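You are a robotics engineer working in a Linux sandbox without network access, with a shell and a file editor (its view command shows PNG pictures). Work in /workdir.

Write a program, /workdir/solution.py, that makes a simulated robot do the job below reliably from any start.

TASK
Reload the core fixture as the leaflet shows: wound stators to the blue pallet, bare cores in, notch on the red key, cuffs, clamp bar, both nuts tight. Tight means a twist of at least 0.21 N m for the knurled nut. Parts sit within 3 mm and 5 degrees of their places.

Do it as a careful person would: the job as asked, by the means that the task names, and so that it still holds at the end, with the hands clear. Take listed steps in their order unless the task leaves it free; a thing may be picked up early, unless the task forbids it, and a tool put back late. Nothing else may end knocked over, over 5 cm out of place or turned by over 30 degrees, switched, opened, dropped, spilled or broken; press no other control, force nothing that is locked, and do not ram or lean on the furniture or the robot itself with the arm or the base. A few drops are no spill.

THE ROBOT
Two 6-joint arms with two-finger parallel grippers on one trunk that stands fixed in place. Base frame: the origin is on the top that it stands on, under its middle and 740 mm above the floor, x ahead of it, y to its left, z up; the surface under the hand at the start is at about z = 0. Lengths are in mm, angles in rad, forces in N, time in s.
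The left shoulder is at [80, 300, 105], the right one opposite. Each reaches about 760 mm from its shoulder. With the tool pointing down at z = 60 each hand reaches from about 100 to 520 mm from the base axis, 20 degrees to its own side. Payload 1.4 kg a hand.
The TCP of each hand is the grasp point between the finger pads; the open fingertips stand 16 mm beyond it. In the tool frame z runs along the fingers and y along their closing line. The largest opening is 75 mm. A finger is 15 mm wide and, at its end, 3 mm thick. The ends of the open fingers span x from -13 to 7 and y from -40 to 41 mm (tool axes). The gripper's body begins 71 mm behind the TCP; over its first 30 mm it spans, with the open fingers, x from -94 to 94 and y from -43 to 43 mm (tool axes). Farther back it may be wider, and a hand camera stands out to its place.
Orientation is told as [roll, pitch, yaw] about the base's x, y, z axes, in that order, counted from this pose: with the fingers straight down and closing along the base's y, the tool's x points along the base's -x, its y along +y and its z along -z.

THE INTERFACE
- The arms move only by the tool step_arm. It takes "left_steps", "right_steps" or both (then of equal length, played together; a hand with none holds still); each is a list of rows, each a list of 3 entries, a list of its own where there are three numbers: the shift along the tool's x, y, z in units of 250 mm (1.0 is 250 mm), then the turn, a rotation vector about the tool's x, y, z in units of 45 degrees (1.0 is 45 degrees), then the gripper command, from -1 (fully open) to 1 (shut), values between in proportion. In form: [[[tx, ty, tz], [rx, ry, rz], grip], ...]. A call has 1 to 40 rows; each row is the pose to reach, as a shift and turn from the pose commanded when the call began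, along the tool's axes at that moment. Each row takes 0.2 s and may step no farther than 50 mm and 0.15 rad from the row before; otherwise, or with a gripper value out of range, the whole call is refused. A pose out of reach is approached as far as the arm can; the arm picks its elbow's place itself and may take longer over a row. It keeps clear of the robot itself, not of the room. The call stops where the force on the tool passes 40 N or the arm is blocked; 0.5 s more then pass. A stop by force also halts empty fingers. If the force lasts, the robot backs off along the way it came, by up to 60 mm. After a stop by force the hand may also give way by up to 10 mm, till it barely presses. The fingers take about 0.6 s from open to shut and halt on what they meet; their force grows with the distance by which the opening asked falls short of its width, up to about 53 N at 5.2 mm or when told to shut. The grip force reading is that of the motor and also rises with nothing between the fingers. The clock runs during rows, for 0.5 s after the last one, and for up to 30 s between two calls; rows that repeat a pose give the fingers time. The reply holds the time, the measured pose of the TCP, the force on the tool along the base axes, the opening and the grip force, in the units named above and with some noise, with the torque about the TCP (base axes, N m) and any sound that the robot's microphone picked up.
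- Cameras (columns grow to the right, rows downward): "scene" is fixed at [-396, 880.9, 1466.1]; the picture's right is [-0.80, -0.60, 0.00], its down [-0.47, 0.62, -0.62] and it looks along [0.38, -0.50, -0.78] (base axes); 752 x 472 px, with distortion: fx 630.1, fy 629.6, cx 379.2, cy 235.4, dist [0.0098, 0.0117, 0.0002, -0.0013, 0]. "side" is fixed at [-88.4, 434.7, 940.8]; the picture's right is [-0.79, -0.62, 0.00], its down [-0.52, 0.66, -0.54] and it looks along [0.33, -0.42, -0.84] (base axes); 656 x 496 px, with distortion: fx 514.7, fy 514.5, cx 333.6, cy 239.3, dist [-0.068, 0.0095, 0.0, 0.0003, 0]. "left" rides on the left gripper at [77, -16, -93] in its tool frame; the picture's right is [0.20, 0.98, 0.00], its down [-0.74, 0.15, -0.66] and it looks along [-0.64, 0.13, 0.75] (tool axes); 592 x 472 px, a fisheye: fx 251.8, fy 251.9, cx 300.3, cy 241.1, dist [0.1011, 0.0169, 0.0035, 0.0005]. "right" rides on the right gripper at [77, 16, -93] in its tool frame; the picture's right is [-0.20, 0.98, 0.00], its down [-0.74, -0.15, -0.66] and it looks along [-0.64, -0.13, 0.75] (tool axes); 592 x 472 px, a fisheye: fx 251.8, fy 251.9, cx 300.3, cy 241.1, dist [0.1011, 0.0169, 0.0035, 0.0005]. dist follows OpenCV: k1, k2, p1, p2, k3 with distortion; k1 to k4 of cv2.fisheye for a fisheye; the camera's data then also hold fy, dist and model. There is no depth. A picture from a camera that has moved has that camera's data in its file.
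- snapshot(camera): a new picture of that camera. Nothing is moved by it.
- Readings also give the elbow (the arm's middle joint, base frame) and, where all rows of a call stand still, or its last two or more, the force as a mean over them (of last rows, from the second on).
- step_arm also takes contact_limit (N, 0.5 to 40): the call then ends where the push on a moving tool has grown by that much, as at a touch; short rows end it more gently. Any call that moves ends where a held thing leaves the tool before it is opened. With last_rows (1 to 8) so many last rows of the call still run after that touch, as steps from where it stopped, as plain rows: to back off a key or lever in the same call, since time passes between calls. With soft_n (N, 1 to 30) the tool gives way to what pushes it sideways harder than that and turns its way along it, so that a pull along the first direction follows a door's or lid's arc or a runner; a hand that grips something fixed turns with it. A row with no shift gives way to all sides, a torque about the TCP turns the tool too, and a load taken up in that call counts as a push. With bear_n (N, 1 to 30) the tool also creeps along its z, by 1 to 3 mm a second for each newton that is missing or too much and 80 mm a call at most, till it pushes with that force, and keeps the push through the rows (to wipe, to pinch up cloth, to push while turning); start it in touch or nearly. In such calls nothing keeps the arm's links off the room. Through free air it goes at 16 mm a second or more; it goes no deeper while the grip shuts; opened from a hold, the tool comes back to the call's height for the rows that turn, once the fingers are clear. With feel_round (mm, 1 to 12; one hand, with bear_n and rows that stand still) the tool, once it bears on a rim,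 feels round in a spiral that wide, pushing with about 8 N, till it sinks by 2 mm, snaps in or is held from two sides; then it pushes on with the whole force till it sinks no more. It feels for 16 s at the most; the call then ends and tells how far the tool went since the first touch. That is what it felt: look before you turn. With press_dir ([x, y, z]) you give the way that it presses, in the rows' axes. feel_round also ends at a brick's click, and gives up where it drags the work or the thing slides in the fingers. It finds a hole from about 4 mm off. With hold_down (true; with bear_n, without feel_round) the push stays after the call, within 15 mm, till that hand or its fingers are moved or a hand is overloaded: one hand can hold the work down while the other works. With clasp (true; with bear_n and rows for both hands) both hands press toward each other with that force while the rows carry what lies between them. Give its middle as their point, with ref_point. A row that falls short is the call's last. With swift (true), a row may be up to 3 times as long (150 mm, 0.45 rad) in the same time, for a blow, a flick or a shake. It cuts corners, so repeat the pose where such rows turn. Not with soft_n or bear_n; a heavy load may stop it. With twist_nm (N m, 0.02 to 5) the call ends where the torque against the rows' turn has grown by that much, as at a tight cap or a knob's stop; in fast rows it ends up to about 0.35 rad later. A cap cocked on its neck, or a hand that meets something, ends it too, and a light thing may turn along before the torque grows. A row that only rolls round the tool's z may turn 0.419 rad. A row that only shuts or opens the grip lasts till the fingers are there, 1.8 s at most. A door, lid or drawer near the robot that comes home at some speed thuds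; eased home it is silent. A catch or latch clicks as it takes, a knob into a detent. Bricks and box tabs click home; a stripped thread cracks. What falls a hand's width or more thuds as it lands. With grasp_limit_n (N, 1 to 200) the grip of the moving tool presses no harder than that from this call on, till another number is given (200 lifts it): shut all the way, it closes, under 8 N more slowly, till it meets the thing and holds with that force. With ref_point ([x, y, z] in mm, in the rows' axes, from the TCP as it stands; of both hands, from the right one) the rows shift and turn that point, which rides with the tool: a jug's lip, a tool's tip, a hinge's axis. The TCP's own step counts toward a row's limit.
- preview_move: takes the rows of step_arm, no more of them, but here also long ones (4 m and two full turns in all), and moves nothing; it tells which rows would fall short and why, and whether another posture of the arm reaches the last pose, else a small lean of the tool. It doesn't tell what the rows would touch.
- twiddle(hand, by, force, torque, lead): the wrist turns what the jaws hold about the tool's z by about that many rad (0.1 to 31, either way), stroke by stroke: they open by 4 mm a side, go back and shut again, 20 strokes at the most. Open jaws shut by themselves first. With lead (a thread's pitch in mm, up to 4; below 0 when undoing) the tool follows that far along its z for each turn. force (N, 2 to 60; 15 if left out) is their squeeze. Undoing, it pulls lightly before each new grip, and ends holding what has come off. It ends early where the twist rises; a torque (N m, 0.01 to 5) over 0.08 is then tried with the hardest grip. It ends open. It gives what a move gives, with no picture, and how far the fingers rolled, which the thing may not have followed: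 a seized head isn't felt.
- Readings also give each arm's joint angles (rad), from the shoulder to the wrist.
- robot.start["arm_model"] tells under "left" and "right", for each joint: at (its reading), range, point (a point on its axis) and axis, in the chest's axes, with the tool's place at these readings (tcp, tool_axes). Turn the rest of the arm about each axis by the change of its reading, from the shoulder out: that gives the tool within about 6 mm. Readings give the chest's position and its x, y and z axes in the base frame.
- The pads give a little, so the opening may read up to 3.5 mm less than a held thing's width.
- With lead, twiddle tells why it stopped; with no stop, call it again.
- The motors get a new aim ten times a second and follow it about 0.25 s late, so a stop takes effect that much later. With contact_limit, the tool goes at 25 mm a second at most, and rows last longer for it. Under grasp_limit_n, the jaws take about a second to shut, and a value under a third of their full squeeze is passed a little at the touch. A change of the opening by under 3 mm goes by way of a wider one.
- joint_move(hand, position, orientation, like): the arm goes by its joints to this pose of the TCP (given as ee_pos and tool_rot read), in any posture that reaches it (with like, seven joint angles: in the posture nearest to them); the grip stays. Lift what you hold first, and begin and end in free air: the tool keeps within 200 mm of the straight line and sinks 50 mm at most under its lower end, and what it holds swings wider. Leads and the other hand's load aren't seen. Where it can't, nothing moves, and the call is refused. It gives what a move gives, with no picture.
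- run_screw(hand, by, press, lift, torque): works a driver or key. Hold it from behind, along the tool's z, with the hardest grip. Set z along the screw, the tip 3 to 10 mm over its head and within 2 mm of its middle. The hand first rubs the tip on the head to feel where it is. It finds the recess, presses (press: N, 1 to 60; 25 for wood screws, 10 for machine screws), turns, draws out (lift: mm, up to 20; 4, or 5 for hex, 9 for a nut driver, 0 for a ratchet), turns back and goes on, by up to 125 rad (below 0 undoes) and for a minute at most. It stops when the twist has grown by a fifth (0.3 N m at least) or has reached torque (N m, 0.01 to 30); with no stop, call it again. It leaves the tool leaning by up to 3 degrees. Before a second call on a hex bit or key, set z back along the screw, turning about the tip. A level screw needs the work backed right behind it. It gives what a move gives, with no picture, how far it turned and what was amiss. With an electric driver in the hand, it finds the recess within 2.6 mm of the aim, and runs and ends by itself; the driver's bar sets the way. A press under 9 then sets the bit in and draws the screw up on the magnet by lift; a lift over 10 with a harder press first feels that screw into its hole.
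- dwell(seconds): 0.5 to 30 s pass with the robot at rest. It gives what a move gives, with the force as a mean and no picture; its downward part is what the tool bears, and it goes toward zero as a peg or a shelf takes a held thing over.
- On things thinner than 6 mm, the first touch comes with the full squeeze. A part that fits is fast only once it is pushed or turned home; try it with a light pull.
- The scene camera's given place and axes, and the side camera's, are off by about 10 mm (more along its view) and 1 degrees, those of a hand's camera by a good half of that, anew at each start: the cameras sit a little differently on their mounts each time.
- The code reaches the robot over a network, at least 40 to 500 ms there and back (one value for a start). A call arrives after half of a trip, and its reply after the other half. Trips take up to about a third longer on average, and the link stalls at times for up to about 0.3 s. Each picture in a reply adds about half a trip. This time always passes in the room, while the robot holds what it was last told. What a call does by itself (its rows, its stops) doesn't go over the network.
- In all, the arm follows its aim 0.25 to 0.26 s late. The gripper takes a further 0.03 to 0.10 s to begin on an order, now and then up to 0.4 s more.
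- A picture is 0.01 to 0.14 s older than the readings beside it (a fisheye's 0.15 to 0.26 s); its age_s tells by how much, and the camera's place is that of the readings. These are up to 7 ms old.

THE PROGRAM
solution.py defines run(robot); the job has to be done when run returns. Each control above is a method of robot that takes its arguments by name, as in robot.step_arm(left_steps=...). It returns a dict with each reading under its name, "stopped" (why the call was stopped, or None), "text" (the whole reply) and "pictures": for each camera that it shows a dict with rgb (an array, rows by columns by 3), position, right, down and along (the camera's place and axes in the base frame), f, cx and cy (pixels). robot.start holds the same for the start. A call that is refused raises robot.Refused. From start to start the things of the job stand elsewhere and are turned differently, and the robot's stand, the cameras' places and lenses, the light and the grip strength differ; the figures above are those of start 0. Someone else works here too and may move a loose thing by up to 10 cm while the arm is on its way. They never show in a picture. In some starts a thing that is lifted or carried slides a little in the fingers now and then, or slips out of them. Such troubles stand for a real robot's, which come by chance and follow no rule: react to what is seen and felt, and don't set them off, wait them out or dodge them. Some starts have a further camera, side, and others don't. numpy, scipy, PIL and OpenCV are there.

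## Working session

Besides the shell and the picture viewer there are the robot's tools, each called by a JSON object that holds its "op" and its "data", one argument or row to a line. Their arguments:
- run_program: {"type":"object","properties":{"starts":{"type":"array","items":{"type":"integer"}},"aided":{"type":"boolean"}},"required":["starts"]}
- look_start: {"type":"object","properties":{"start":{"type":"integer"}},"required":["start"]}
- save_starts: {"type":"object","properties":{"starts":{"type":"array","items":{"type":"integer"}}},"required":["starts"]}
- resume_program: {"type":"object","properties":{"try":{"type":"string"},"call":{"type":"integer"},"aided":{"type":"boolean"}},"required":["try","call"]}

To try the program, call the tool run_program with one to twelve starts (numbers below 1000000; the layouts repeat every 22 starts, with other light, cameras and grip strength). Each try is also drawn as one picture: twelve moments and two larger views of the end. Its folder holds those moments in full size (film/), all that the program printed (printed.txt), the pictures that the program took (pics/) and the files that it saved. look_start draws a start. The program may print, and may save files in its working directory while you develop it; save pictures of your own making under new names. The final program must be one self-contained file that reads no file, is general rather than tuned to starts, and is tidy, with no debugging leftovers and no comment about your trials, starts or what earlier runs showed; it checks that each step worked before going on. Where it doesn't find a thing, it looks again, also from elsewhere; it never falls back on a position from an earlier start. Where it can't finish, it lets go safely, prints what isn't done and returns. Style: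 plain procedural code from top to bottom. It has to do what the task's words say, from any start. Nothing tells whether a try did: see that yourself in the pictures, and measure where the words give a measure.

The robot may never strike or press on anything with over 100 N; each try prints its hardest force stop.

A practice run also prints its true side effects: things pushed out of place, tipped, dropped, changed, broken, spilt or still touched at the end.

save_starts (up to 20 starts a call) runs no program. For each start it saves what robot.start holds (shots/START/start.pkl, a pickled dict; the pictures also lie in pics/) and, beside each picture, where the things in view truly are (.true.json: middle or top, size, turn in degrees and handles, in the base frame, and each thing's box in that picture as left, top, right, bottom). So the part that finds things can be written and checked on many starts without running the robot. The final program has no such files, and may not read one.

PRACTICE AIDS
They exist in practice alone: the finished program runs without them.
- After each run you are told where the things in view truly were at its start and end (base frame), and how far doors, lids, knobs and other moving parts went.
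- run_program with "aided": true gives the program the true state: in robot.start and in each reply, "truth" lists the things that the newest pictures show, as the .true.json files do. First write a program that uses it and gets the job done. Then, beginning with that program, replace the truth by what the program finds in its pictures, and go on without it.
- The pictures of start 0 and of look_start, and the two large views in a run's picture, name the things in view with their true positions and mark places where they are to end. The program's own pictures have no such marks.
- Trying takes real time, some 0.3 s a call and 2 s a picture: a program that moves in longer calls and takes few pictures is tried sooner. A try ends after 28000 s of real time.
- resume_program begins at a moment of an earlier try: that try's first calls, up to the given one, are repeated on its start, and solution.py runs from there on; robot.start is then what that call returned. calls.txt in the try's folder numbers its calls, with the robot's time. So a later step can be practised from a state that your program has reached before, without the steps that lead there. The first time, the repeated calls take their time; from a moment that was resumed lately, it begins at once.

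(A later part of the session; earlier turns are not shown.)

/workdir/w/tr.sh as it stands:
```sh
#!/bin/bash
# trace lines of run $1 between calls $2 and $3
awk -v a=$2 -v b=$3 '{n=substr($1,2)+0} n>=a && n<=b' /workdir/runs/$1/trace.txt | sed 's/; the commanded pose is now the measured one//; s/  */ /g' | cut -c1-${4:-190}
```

```bash
cd /workdir/w; ./tr.sh 022_start272 158 200 170; echo; ./tr.sh 022_start270 146 176 170; echo; ./tr.sh 022_start285 300 380 170 | grep -v examine | head -60
```

```text
[158] find True s0.60 d [ 0.6 -0. -0.4] r [-0. 0. 0.6] t0 loc[83. 60. 0.] T[189 326 13] y-84 t0
[158] plan core [175.5 327.6 11.9] t0 y7 left c2 seat ('core', 1) th0.1 
[165] shut at [-3.3 0.4 3.3]
[166] width 55.4
[168] STOPPED step_arm stopped in row 9 (left hand): the held thing left the tool
[168] step_arm stopped in row 9 (left hand): the held thing left the tool
[168] BRING FAILED
[170] SEARCH_NEAR
[173] discover core ...
[175] discover core ...
[175] discover core [129.3 299.3 17.2] t14 y175 s0.39 T[130 299 28] y103 t90
[177] examine 1 [117.7 298.6 26.6] t90 y104 s0.59 T[130 299 28] y103 t90
[182] examine 2 [117.1 298.4 24. ] t90 y104 s0.27 T[130 299 28] y103 t90
[182] INSPECTED core True
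[182] plan core [117.1 298.4 24. ] t90 y104 left c149 seat None th1.6 [460. 490. 28.8] t86 y22
[182] plan core [117.1 298.4 24. ] t90 y104 left c149 seat None th1.6 [460. 490. 28.8] t86 y22
[182] MAKE_ROOM
[182] plan core [117.1 298.4 24. ] t90 y104 left c149 seat None th1.6 [460. 490. 28.8] t86 y22
[182] plan core [117.1 298.4 24. ] t90 y104 left c149 seat None th1.6 [460. 490. 28.8] t86 y22
[182] SEARCH_NEAR
[185] discover core ...
[190] discover core ...
[193] discover core ...
[193] SEARCH_BENCH
[196] discover core ...
[199] discover core ...

[146] width 58.0
[149] hold s0.60 d [-2.1 1.8 -0.4] r [-0.2 0.7 -1.5] loc[205. 107. 1.] now [-5.7 5.2 42.3] r[-1 1 2]
[152] wobble True [12.5 6.8 12.6] r[ 0 -2 2] F [-1. 6.9 2.4] w58.1
[156] hold s0.38 d [-1. 0.8 -1.7] r [-2.9 17.3 -5.2] loc[214. 132. 1.] now [ 4.1 3.8 29.6] r[-8 13 4]
[158] hold s0.50 d [-9.3 -0.6 -8.5] r [-1.6 44.3 -2.6] loc[208. 109. 1.] now [ 6.9 11.4 45.4] r[-16 20 -3]
[158] BRING FAILED
[158] SET_DOWN
[158] SPARE_GOAL
[160] hold s0.31 d [-9.6 -0.7 -7.1] r [-1.5 44.8 -2.7] loc[0. 0. 0.] now [206.1 510.7 5.1] r[-15 20 2]
[164] find True s0.59 d [-7.1 1.1 -2.6] r [-0. 0. 2.4] t0 loc[0. 0. 0.] T[463 432 13] y-89 t0
[167] examine 1 [454.2 441.8 10.9] t0 y2 s0.62 T[463 432 13] y-89 t0
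[169] examine 2 [453.9 441.8 13.2] t1 y1 s0.52 T[463 432 13] y-89 t0
[171] examine 3 [453.9 441.6 9.7] t0 y3 s0.40 T[463 432 13] y-89 t0
[171] INSPECTED core True
[171] plan core [453.9 441.6 9.7] t0 y3 left c2 seat ('core', 1) th0.0 
[173] find True s0.60 d [-1.1 -1. 1.2] r [-0. 0. -0.2] t0 loc[0. 0. 0.] T[463 432 13] y-89 t0
[173] plan core [452.8 440.6 10.9] t0 y3 left c-3 seat ('core', 1) th0.0 

[300] turn True h0.0 by0.3 [ 1.1 -0.4 -0.3] Tz0.76 w26.2 T[245 -96 83] y64 t0
[300] tighten True
[303] SEATED nut s0.67 [-0.4 0.2 0.6] [-0.7 -1. -0. ] loc[262. 179. 0.] T[245 -96 83] y63 t0
[303] plan nut [ 178.2 -332.8 9. ] t0 y-19 right c76 seat None th0.3 [130. 70. 9.] t0 y50
[310] INSPECTED nut True
[310] plan nut [ 178.5 -332.7 9.8] t0 y-19 right c69 seat None th0.2 [130. 70. 9.] t0 y-70
[312] find True s0.71 d [ 0.1 -0. -0.5] r [-0. -0. 0.] t0 loc[287. 145. 1.] T[ 185 -332 9] y38 t0
[312] plan nut [ 178.6 -332.7 9.3] t0 y-19 right c69 seat None th0.2 [130. 70. 9.] t0 y-70
[315] PICK FAILED
[315] MAKE_ROOM
[315] plan nut [ 178.6 -332.7 9.3] t0 y-19 right c74 seat None th0.2 [130. 70. 9.] t0 y-70
[318] find True s0.74 d [-0.2 -0.1 0.2] r [-0. -0. -0.] t0 loc[291. 142. 1.] T[ 185 -332 9] y38 t0
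[318] plan nut [ 178.4 -332.8 9.5] t0 y-19 right c67 seat None th0.2 [130. 70. 9.] t0 y-70
[321] PICK FAILED
[321] plan nut [ 178.4 -332.8 9.5] t0 y-19 right c72 seat None th0.2 [130. 70. 9.] t0 y-70
[324] find True s0.72 d [ 0.2 0.1 -0. ] r [ 0. 0. -0.] t0 loc[288. 144. 1.] T[ 185 -332 9] y38 t0
[324] plan nut [ 178.7 -332.8 9.5] t0 y-19 right c67 seat None th0.2 [130. 70. 9.] t0 y-70
[327] PICK FAILED
[327] SEARCH_NEAR
[330] discover nut ...
[330] discover nut [ 180.1 -334.1 9.4] t14 y-167 s0.65 T[ 185 -332 9] y38 t0
[336] INSPECTED nut True
[336] plan nut [ 178.4 -333. 9.4] t0 y-167 right c81 seat ('nut', 0) th0.0 
[336] plan nut [ 178.4 -333. 9.4] t0 y-167 right c81 seat ('nut', 0) th0.0 
[339] plan nut [ 178.4 -333. 9.4] t0 y-167 right c77 seat None th0.2 [130. 70. 9.] t0 y140
[342] find True s0.72 d [0.2 0.1 0.2] r [-0. -0. 0.] t0 loc[288. 140. 1.] T[ 185 -332 9] y38 t0
[342] plan nut [ 178.5 -332.9 9.6] t0 y-167 right c70 seat None th0.2 [130. 70. 9.] t0 y140
[345] PICK FAILED
[345] MAKE_ROOM
[345] plan nut [ 178.5 -332.9 9.6] t0 y-167 right c75 seat None th0.2 [130. 70. 9.] t0 y140
[348] find True s0.77 d [ 0.1 0.3 -0.3] r [-0. 0. -0.] t0 loc[287. 148. 0.] T[ 185 -332 9] y38 t0
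[348] plan nut [ 178.6 -332.6 9.3] t0 y-167 right c72 seat None th0.2 [130. 70. 9.] t0 y140
[351] PICK FAILED
[351] plan nut [ 178.6 -332.6 9.3] t0 y-167 right c77 seat None th0.2 [130. 70. 9.] t0 y140
[354] find True s0.75 d [ 0.3 0. -0.1] r [ 0. 0. -0.] t0 loc[288. 141. 1.] T[ 185 -332 9] y38 t0
[354] plan nut [ 178.9 -332.6 9.2] t0 y-167 right c71 seat None th0.3 [130. 70. 9.] t0 y-100
[356] find True s0.78 d [-0.6 0.2 0.1] r [-0. -0. 0.] t0 loc[286. 131. 2.] T[ 185 -332 9] y38 t0
[356] plan nut [ 178.4 -332.4 9.3] t0 y-167 right c74 seat None th0.2 [130. 70. 9.] t0 y140
[358] find True s0.73 d [ 0.3 -0.6 0.2] r [ 0. 0. -0.] t0 loc[285. 137. 2.] T[ 185 -332 9] y38 t0
[358] plan nut [ 178.7 -333.1 9.5] t0 y-167 right c70 seat None th0.2 [130. 70. 9.] t0 y140
[361] PICK FAILED
[361] SEARCH_NEAR
[364] discover nut ...
[364] discover nut [ 178.8 -332.9 9. ] t0 y80 s0.48 T[ 185 -332 9] y38 t0
[370] INSPECTED nut True
[370] plan nut [ 178.5 -332.8 10. ] t1 y79 right c67 seat None th0.3 [130. 70. 9.] t0 y150
[372] find True s0.79 d [ 0. 0.2 -0.6] r [-0.4 -0.7 -0. ] t0 loc[289. 133. 3.] T[ 185 -332 9] y38 t0
[372] plan nut [ 178.5 -332.6 9.4] t0 y79 right c66 seat None th0.3 [130. 70. 9.] t0 y150
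[379] shut at [-4. 1.6 4.2]
[380] width 26.2
```

```bash
cd /workdir; ls; ls w | head -150; wc -l src/*
```

```text
pics
runs
shots
solution.py
src
start0
w
005_start0.poses
005_start1.poses
005_start12.poses
__pycache__
a.png
b.png
ba.py
ba0.pkl
ba2.py
ba3.py
build.py
c.png
cal0.pkl
cal0.py
cal1.py
cam.py
cam_015_start100.pkl
cam_015_start101.pkl
cam_015_start110.pkl
cam_015_start131.pkl
cam_015_start134.pkl
cases.pkl
cmds.pkl
dev.py
devsol.py
dropx.py
dx.sh
e1.py
e10.py
e2.py
e3.py
e4.py
e5.py
e6.py
e7.py
e8.py
e9.py
ed.py
f0.py
f1.py
fake.py
fake2.py
fk2.py
geo.py
groups.pkl
guard.npy
guard_fit.pkl
ins.py
k0.py
k1.pkl
k2.pkl
k3.pkl
k_cuff.pkl
k_nut.pkl
kin.py
looks.pkl
map0.pkl
map100.pkl
map101.pkl
map110.pkl
map112.pkl
map115.pkl
map117.pkl
map118.pkl
map124.pkl
map125.pkl
map126.pkl
map129.pkl
map131.pkl
map134.pkl
map21.pkl
map223.pkl
map227.pkl
map228.pkl
map_015_start100.pkl
map_015_start101.pkl
map_015_start110.pkl
map_015_start131.pkl
map_015_start134.pkl
mont.py
mot.py
nutx.py
o1.txt
o2.txt
odd.sh
prev.py
raw.py
rep.sh
rp.py
scene0.png
scene1.png
scene2.png
scene3.png
seat_015_start100.pkl
seat_015_start101.pkl
seat_015_start110.pkl
seat_015_start131.pkl
seat_015_start134.pkl
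selfc.pkl
side0.png
side1.png
side2.png
side3.png
sol.py
src_015
src_016
src_017
src_020
src_021
src_021pre
src_022
st_015_start110_229.pkl
surv.py
t1.py
t10.py
t11.py
t12.py
t13.py
t14.py
t14b.py
t15.py
t16.py
t17.py
t18.py
t19.py
t2.py
t20.py
t21.py
t22.py
t23.py
t24.py
t25.py
t26.py
t27.py
t28.py
t29.py
t3.py
t30.py
t31.py
t32.py
t33.py
t34.py
t35.py
t36.py
t37.py
t4.py
t40.py
t41.py
t42.py
t43.py
  131 src/a_geom.py
  113 src/b_models.py
  176 src/c_vision.py
  200 src/d_calib.py
  481 src/e_parts.py
  268 src/f_motion.py
  226 src/g_plan.py
  419 src/h_task.py
 2014 total
```

```bash
cd /workdir; cat src/h_task*
```

```text
# ---------------------------------------------------------------- looking for parts

def forget(part):
    world["parts"] = [other for other in world["parts"] if other is not part]


def look_at(robot, target, sight, distance, leeway=1.0):
    """A view of a point from about a direction, or None if no hand gets within the leeway of that."""
    choice = viewpoint(target, unit(sight), distance)
    if not choice or choice[2] > leeway:
        return None
    take_turn(robot, choice[0], choice[1], 75)
    return look(robot, choice[0])


def leads_seen(pose, views):
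    """How much more clearly than need be the views show leads on a stator's top; zero if none faces it."""
    return max([lead_marks(pose, view) - 0.11 for view in views if shows_top(pose, view) > 0.55], default=0)


def top_up(kind, pose, views):
    """A pose with the part's top as z: a stator's is the end with the leads, a core is alike at both ends."""
    ends = sorted([pose, upended(pose)], key=tilt_of)
    if kind == "stator":
        return max(ends, key=lambda end: leads_seen(end, views))
    return ends[0] if kind == "core" else pose


def examine(part, views):
    """Sets a part's pose to what fits several views best, whichever way up that is."""
    kind, solids, before = part["kind"], all_solids(part), part["pose"]
    views = [masked(view, kind, part) for view in views]
    fits = [track_part(kind, before, views, solids, (5, 5, 5, 0.03, 0.06, 0.03), 0)]
    if kind != "bar":
        fits += [search_part(kind, before[0], views, solids, (6, 6, 8), tilts) for tilts in ((0, 0.8), (0.8, 2.3), (2.3, np.pi))]
    pose, part["score"] = likeliest(kind, fits, views, solids)
    if part["score"] > 0.2:
        part["pose"] = headed(kind, top_up(kind, pose, views), views, before)


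def inspect(robot, part):
    """Looks at a part from three sides, its ends first, to learn how it lies. If it isn't there, forgets it and gives False."""
    views, tried = [], [0 * UP]
    while len(views) < 3 and len(tried) < 5 and (len(views) < 2 or part["score"] > 0.12):
        axis = part["pose"][1][:, 2] * np.copysign(1, part["pose"][1][2, 2])
        around = turn(2, np.arctan2(axis[1], axis[0]) + np.pi * np.array([1, 0.5, 1.5, 0]))[..., 0]
        sights = unit(np.vstack([axis, around]) + 0.8 * UP)
        tried.append(sights[np.argmin((sights @ np.transpose(tried)).max(1) + [-0.3, -0.25, 0, 0, 0])])
        if view := look_at(robot, part["pose"][0], tried[-1], 190, 0.55):
            views.append(view)
            examine(part, views)
    part["inspected"] = True
    if part["score"] < 0.25:
        world["ghosts"].append(part["pose"][0])
        forget(part)
    return part["score"] >= 0.25


def find_new(robot, kind, view):
    """Whether a view shows one more part of a kind that an inspection bears out."""
    return bool(view) and any(inspect(robot, part) for part in discover(kind, [view]))


def search(robot, kind, targets, sight=UP):
    """Looks at one point of the bench after the other till one more part of a kind is found."""
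    return any(find_new(robot, kind, look_at(robot, target * [1, 1, 0], sight, 270)) for target in targets)


def search_bench(robot, kind):
    """Searches the whole bench from above, then from either side."""
    middle = stand_pose("fixture")[0] * [0, 1, 0]
    rows = [middle + [x, y, 0] for y in (-380, -130, 130, 380) for x in (190, 430)]
    return any(search(robot, kind, rows[::order], np.array(sight))
               for order, sight in ((1, [0, 0, 1]), (-1, [-0.2, 0.5, 1]), (1, [-0.2, -0.5, 1])))


def search_near(robot, part, view=None):
    """Gives a part up as not being where it was thought, and looks for it round there."""
    forget(part)
    if not find_new(robot, part["kind"], view):
        search(robot, part["kind"], part["pose"][0] + [[0, 0, 0], [40, 80, 0], [-40, -80, 0]])


def find_again(part, view):
    """Updates a part's pose from a close view, keeping the way it lies. False if the part isn't there."""
    kind, solids, before = part["kind"], all_solids(part), part["pose"]
    spread = (4, 4, 2, 0.015, 0.015, 0.04) if kind == "bar" else (5, 5, 2.5, 0.1, 0.1, 0.1)
    before, tilts = (before[0] - min(0, lowest(kind, before)) * UP, before[1]), (tilt_of(before) - 0.6, tilt_of(before) + 0.6)
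    pose, score = track_part(kind, before, [view], solids, spread, 0.6)
    if kind != "bar":
        pose, score = rested(kind, pose, score, [view], solids, 0.6, tilts)
    if kind != "bar" and score < 0.6:
        other, fit = search_part(kind, before[0], [masked(view, kind, part)], solids, (8, 8, 6), tilts)
        pose, score = (other, fit) if other and fit - unsupported(kind, other, [view], solids) > score + 0.05 else (pose, score)
    part["score"] = score
    if score < 0.3:
        return part["inspected"] and score > 0.15
    pose = headed(kind, pose if pose[1][:, 2] @ before[1][:, 2] > 0 else upended(pose), [view], before)
    part.update(pose=pose, odd=score < 0.4 or tilt_of(pose) > 0.7 or kind == "stator" and leads_seen(pose, [view]) < 0)
    return True


def check_on(robot, hand, part):
    """Looks at a part from over it. If it isn't there, looks for it elsewhere and gives False."""
    view = look(robot, hand)
    if find_again(part, view):
        return True
    search_near(robot, part, view)
    return False


# ---------------------------------------------------------------- picking

HOVER = 50
GRIP_LEAST = np.array([9, 0.008, 9, 0.008, 0.012, 0.06])


def joints_for(hand, pose, hold):
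    return inverse(hand, compose(pose, invert(hold)))


def held_pose(hand):
    return compose(tool_pose(hand), arms[hand]["hold"])


def holding(hand):
    return abs(arms[hand]["width"] + 1 - SHAPES[arms[hand]["part"]["kind"]]["width"]) < 5


def approach(robot, part, seat):
    """Brings a hand over a part and looks at it from there. Gives the plan for it, or None."""
    settled = None
    for _ in range(6):
        if not part["inspected"] and (part["odd"] or part["misses"]):
            settled = None
            if not inspect(robot, part):
                search_near(robot, part)
                return None
        plan = plan_part(part, seat, settled)
        if plan["cost"] > COST_LIMIT + 15 * part["misses"]:
            return None
        hand = plan["hand"]
        hover = lifted(hand, joints_for(hand, part["pose"], plan["hold"]), HOVER)
        if hand == settled and abs(hover - true_joints(hand)) @ [350, 350, 300, 100, 70, 50] < 50:
            return plan
        settled = hand if take_turn(robot, hand, hover, SHAPES[part["kind"]]["opening"]) else None
        if settled and not check_on(robot, hand, part):
            return None
    return None


def let_go(robot, hand, pose):
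    """Opens the fingers and lifts them clear of a part, which is then thought to be at a pose."""
    arm, part = arms[hand], arms[hand]["part"]
    part.update(hand=None, pose=pose, inspected=False)
    arm["part"] = None
    set_opening(robot, hand, SHAPES[part["kind"]]["opening"])
    rise(robot, hand, HOVER)


def pick(robot, plan):
    """Grips a part from the hover and lifts it. False if it isn't in the hand then."""
    hand, part, hold = plan["hand"], plan["part"], plan["hold"]
    q = joints_for(hand, part["pose"], hold)
    if not (follow(robot, hand, [lifted(hand, q, HOVER - 8)])
            and follow(robot, hand, [lifted(hand, q, height) for height in (28, 14, 0)], 10)
            and norm(compose(tool_pose(hand), hold)[0] - part["pose"][0]) < 10
            and steer(robot, hand, hold, part["pose"], GRIP_LEAST)):
        rise(robot, hand, HOVER)
        return False
    hold = compose(invert(tool_pose(hand)), part["pose"])[0] * [1, 0, 1], hold[1]
    set_opening(robot, hand, 0)
    part["hand"] = hand
    arms[hand].update(part=part, hold=hold)
    if not (holding(hand) and rise(robot, hand, 40) and holding(hand)):
        let_go(robot, hand, part["pose"])
        check_on(robot, hand, part)
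        return False
    return True


# ---------------------------------------------------------------- placing

NUT_LEAD = 1.25 / (2 * np.pi)
NUT_RUN = 36
TIGHT = 0.33


def measure_hold(robot, hand):
    """Looks at the held part and at what is under it, and updates how the part sits in the hand."""
    arm, view = arms[hand], look(robot, hand)
    kind, inside = arm["part"]["kind"], dict(view, pose=mount_pose(hand), clear=view["lit"])
    before = arm["hold"][0] * [1, 0, 1], arm["hold"][1]
    spread = (1.5, 1, 1.5, 0.02, 0.03, 0.05) if kind == "nut" else (3, 1, 3, 0.02, 0.07, 0.05)
    hold, score = track_part(kind, before, [inside], NO_SOLIDS, spread, 1)
    if score < 0.5:
        wider = track_part(kind, before, [inside], NO_SOLIDS, (7, 1, 7, 0.04, 0.25, 0.12), 1)
        hold, score = wider if wider[1] > score + 0.04 else (hold, score)
    arm["part"]["score"] = score
    if score > 0.25:
        arm["hold"] = hold


def bring(robot, hand, goal, height):
    """Carries the held part to a height over a goal and measures it there. False if it doesn't get there."""
    for _ in range(3):
        before = arms[hand]["hold"]
        q = joints_for(hand, goal, before)
        if joint_room(hand, q) < 0 or not travel(robot, hand, lifted(hand, q, height)) or not holding(hand):
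            return False
        measure_hold(robot, hand)
        if norm(difference(arms[hand]["hold"], before) * [1, 1, 1, 50, 50, 50]) < 8:
            break
    return joint_room(hand, joints_for(hand, goal, arms[hand]["hold"])) > 0


def wobble(robot, hand, goal, bearing):
    """Lowers the held part into its seat, circling and leaning, so that its low edge finds the way in."""
    hold, shape = arms[hand]["hold"], SHAPES[arms[hand]["part"]["kind"]]
    heights = np.r_[np.linspace(5, -5, 32) + shape["entry"], np.linspace(shape["entry"] - 5, shape["depth"], 9)[1:]]
    angles, share = np.arange(40) * np.pi / 4, np.clip(np.linspace(39 / 8, 0, 40), 0, 1)[:, None]
    lean = np.tile(shape["lean"] * np.array([np.sin(bearing), -np.cos(bearing)]), (40, 1))
    steps = share * np.c_[shape["circle"] * np.cos(angles), shape["circle"] * np.sin(angles), 0 * angles,
                          lean, shape["swing"] * np.sin(0.7 * angles)]
    route = joints_for(hand, nudge(goal, steps + heights[:, None] * np.eye(6)[2]), hold)
    return (joint_room(hand, route).min() > -0.05 and follow(robot, hand, [lifted(hand, route[0], 6), route[0]], 8)
            and follow(robot, hand, list(route)))


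def is_seated(part, view):
    """Whether a view shows a part as it is meant to stand. If not, its pose is set to what the view shows."""
    pose, score = track_part(part["kind"], part["pose"], [view], all_solids(part), (2, 2, 3, 0.06, 0.06, 0.02), 1)
    off = difference(pose, part["pose"])
    if score > 0.33 and norm(off[:2]) < 3 and -4 < off[2] < 2 and norm(off[3:5]) < 0.07 and abs(off[5]) < 0.07:
        return True
    find_again(part, view)
    return False


def turn_nut(robot, hand, seat, hold, heights, headings, pace=30):
    """Takes a hand through the poses that it has with a nut at these heights over its seat and these headings."""
    poses = seat_pose(seat)[0] + (heights + 0 * headings)[:, None] * UP, turn(2, headings)
    return follow(robot, hand, list(joints_for(hand, poses, hold)), pace)


def start_nut(robot, hand, seat, headings):
    """Gives the held nut its first turn on the stud. False if it then comes off at a light pull."""
    hold = arms[hand]["hold"]
    if not turn_nut(robot, hand, seat, hold, SHAPES["nut"]["depth"], headings):
        return not holding(hand)
    low = held_pose(hand)[0][2]
    if not turn_nut(robot, hand, seat, hold, 14, headings[-1:], 3):
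        return True
    if held_pose(hand)[0][2] > low + 3.5 and holding(hand):
        return False
    turn_nut(robot, hand, seat, hold, 6, headings[-1:], 3)
    return True


def regrip_nut(robot, hand, seat, hold, height, headings):
    """Opens the fingers, goes back to the start of the stroke and shuts them. False if no nut is in them then."""
    set_opening(robot, hand, SHAPES["nut"]["opening"])
    now = np.cos(headings - heading_of(compose(tool_pose(hand), hold))).argmax()
    if arms[hand]["adrift"] or not turn_nut(robot, hand, seat, hold, height, headings[now::-1]):
        rise(robot, hand, HOVER)
        if not travel(robot, hand, lifted(hand, joints_for(hand, (seat_pose(seat)[0], turn(2, headings[0])), hold), HOVER)):
            return False
        look(robot, hand)
        turn_nut(robot, hand, seat, hold, height + np.array([28, 14, 0]), headings[[0, 0, 0]], 10)
    set_opening(robot, hand, 0)
    return holding(hand)


def tighten(robot, hand, seat, hold):
    """Runs a started nut down, in short pieces near its seat, till the wrist's twist tells twice that it is tight."""
    headings = stroke_for(hand, seat, hold)
    span, idle, strained, misses = headings[0] - headings[-1], [], 0, 0
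    turned = span
    while turned < 1.6 * NUT_RUN and misses < 4:
        heights = np.maximum(NUT_RUN - turned + headings - headings[0], 0) * NUT_LEAD
        if not regrip_nut(robot, hand, seat, hold, heights[0], headings):
            misses += 2
            arms[hand]["adrift"] = True
            continue
        careful = turned + span > NUT_RUN - 2 or misses or strained
        for piece in np.array_split(np.arange(1, len(headings)), len(headings) // 3 if careful else 1):
            reply = turn_nut(robot, hand, seat, hold, heights[piece], headings[piece])
            if not reply:
                misses += 1
                break
            twist = reply[hand + "_wrist_torque"][2]
            strained = strained + 1 if twist > TIGHT + min(np.median(idle or [1]), 0.15) else 0
            if strained == 2:
                return True
            idle.append(twist)
        turned += span
    return False


def insert(robot, plan):
    """Tries to get the held part down into its seat, or a nut onto its thread. Gives the seated pose, or None."""
    hand, seat, kind = plan["hand"], plan["seat"], plan["part"]["kind"]
    spin = compose(invert(seat_pose(seat)), plan["goal"])
    for attempt in range(4):
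        if kind == "nut":
            headings = stroke_for(hand, seat, arms[hand]["hold"])
            spin = np.zeros(3), turn(2, headings[0] - heading_of(seat_pose(seat)))
        if bring(robot, hand, compose(seat_pose(seat), spin), SHAPES[kind]["entry"] + 24):
            goal = compose(seat_pose(seat), spin)
            if kind == "nut" and arms[hand]["hold"][1][2, 2] > -0.985:
                break
            if (wobble(robot, hand, goal, heading_of(seat_pose(seat)) + (0, 1.6, -1.6, 0)[attempt])
                    and held_pose(hand)[0][2] < goal[0][2] + SHAPES[kind]["home"]
                    and (kind != "nut" or start_nut(robot, hand, seat, headings))):
                return goal
            rise(robot, hand, SHAPES[kind]["entry"] + 15)
            arms[hand]["adrift"] = True
        elif holding(hand):
            rots = turn(2, YAWS[::36 // SHAPES[kind]["alike"]])
            goal = easiest_goal(hand, compose(seat_pose(seat), (np.zeros((len(rots), 3)), rots)))
            if not goal:
                break
            spin = compose(invert(seat_pose(seat)), goal)
        if not holding(hand):
            break
    return None


def set_down(robot, hand, goal):
    """Stands the held part on the bench, at the goal or else on another free spot."""
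    arm, part = arms[hand], arms[hand]["part"]
    for _ in range(3):
        goal = goal or spare_goal(hand)
        if goal and bring(robot, hand, goal, 30) or not holding(hand):
            break
        goal = None
    if not holding(hand):
        return False
    goal = goal or resting(part["kind"], (held_pose(hand)[0] * [1, 1, 0], held_pose(hand)[1]))
    q = np.nan_to_num(joints_for(hand, nudge(goal, -3 * np.eye(6)[2]), arm["hold"]) - true_joints(hand)) + true_joints(hand)
    follow(robot, hand, [lifted(hand, q, 12), q], 6)
    upright = np.r_[goal[0][:2], SHAPES[part["kind"]]["rest"]], turn(2, heading_of(goal))
    let_go(robot, hand, upright if tilt_of(goal) < 0.5 else goal)
    check_on(robot, hand, part)
    return True


def deliver(robot, plan):
    """Takes the held part to its seat and checks it there, or else stands it on the bench. True if it went as planned."""
    hand, part, seat = plan["hand"], plan["part"], plan["seat"]
    if seat and (goal := insert(robot, plan)):
        tight = part["kind"] == "nut" and tighten(robot, hand, seat, plan["hold"])
        let_go(robot, hand, goal)
        view = look(robot, hand)
        part["pose"] = seat_pose(seat)[0], goal[1]
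        seated = is_seated(part, view)
        if part["kind"] != "nut":
            part["seat"] = seat if seated else None
        elif tight or part["score"] > 0.3 and norm((part["pose"][0] - goal[0])[:2]) < 4:
            part.update(seat=seat, faulty=not (tight and seated))
        return bool(part["seat"])
    if holding(hand) and set_down(robot, hand, None if seat else plan["goal"]):
        return not seat
    let_go(robot, hand, held_pose(hand))
    search_near(robot, part)
    return False


# ---------------------------------------------------------------- the job

def move_part(robot, part, seat):
    plan = approach(robot, part, seat)
    return bool(plan) and pick(robot, plan) and deliver(robot, plan)


def make_room(robot, part, seat):
    """Moves aside the loose part that crowds another part or its seat the most."""
    others = [(min(gap_between(other, part["kind"], pose) for pose in (part["pose"], seat_pose(seat))), other)
              for other in loose_parts() if other is not part and other["kind"] != "bar"]
    gap, other = min(others, key=lambda item: item[0], default=(99, None))
    return gap < 25 and move_part(robot, other, None)


def fill_seats(robot, kind):
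    """Puts all parts of a kind in their seats. False if that fails."""
    for _ in range(3 * WANTED[kind] + 10):
        if len(parts_of(kind)) < WANTED[kind]:
            search_bench(robot, kind)
        if not loose_parts(kind):
            break
        part, seat = choose_move(kind)
        if not move_part(robot, part, seat) and any(other is part for other in world["parts"]):
            part.update(misses=part["misses"] + 1, inspected=False)
            for arm in arms.values():
                arm["adrift"] = True
            if part["misses"] == 2:
                make_room(robot, part, seat)
            if part["misses"] == 4:
                world["ghosts"].append(part["pose"][0])
                search_near(robot, part)
    return not free_seats(kind) and not any(part["faulty"] for part in parts_of(kind))


STEPS = {"stator": "wound stators onto the pallet", "core": "bare cores into the fixture", "cuff": "cuffs onto the cores",
         "bar": "clamp bar onto the studs", "nut": "both nuts tight"}


def run(robot):
    prepare_shapes()
    reset_arms(robot)
    if not any(map_bench(survey(robot)) for _ in range(2)):
        print("Nothing is done: the fixture or the pallet was not found.")
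        return
    steps = list(STEPS)
    while steps and fill_seats(robot, steps[0]):
        steps.pop(0)
    for hand in HANDS:
        park(robot, hand)
    print("Not done: " + "; ".join(STEPS[kind] for kind in steps) + "." if steps else "The fixture is reloaded.")
```

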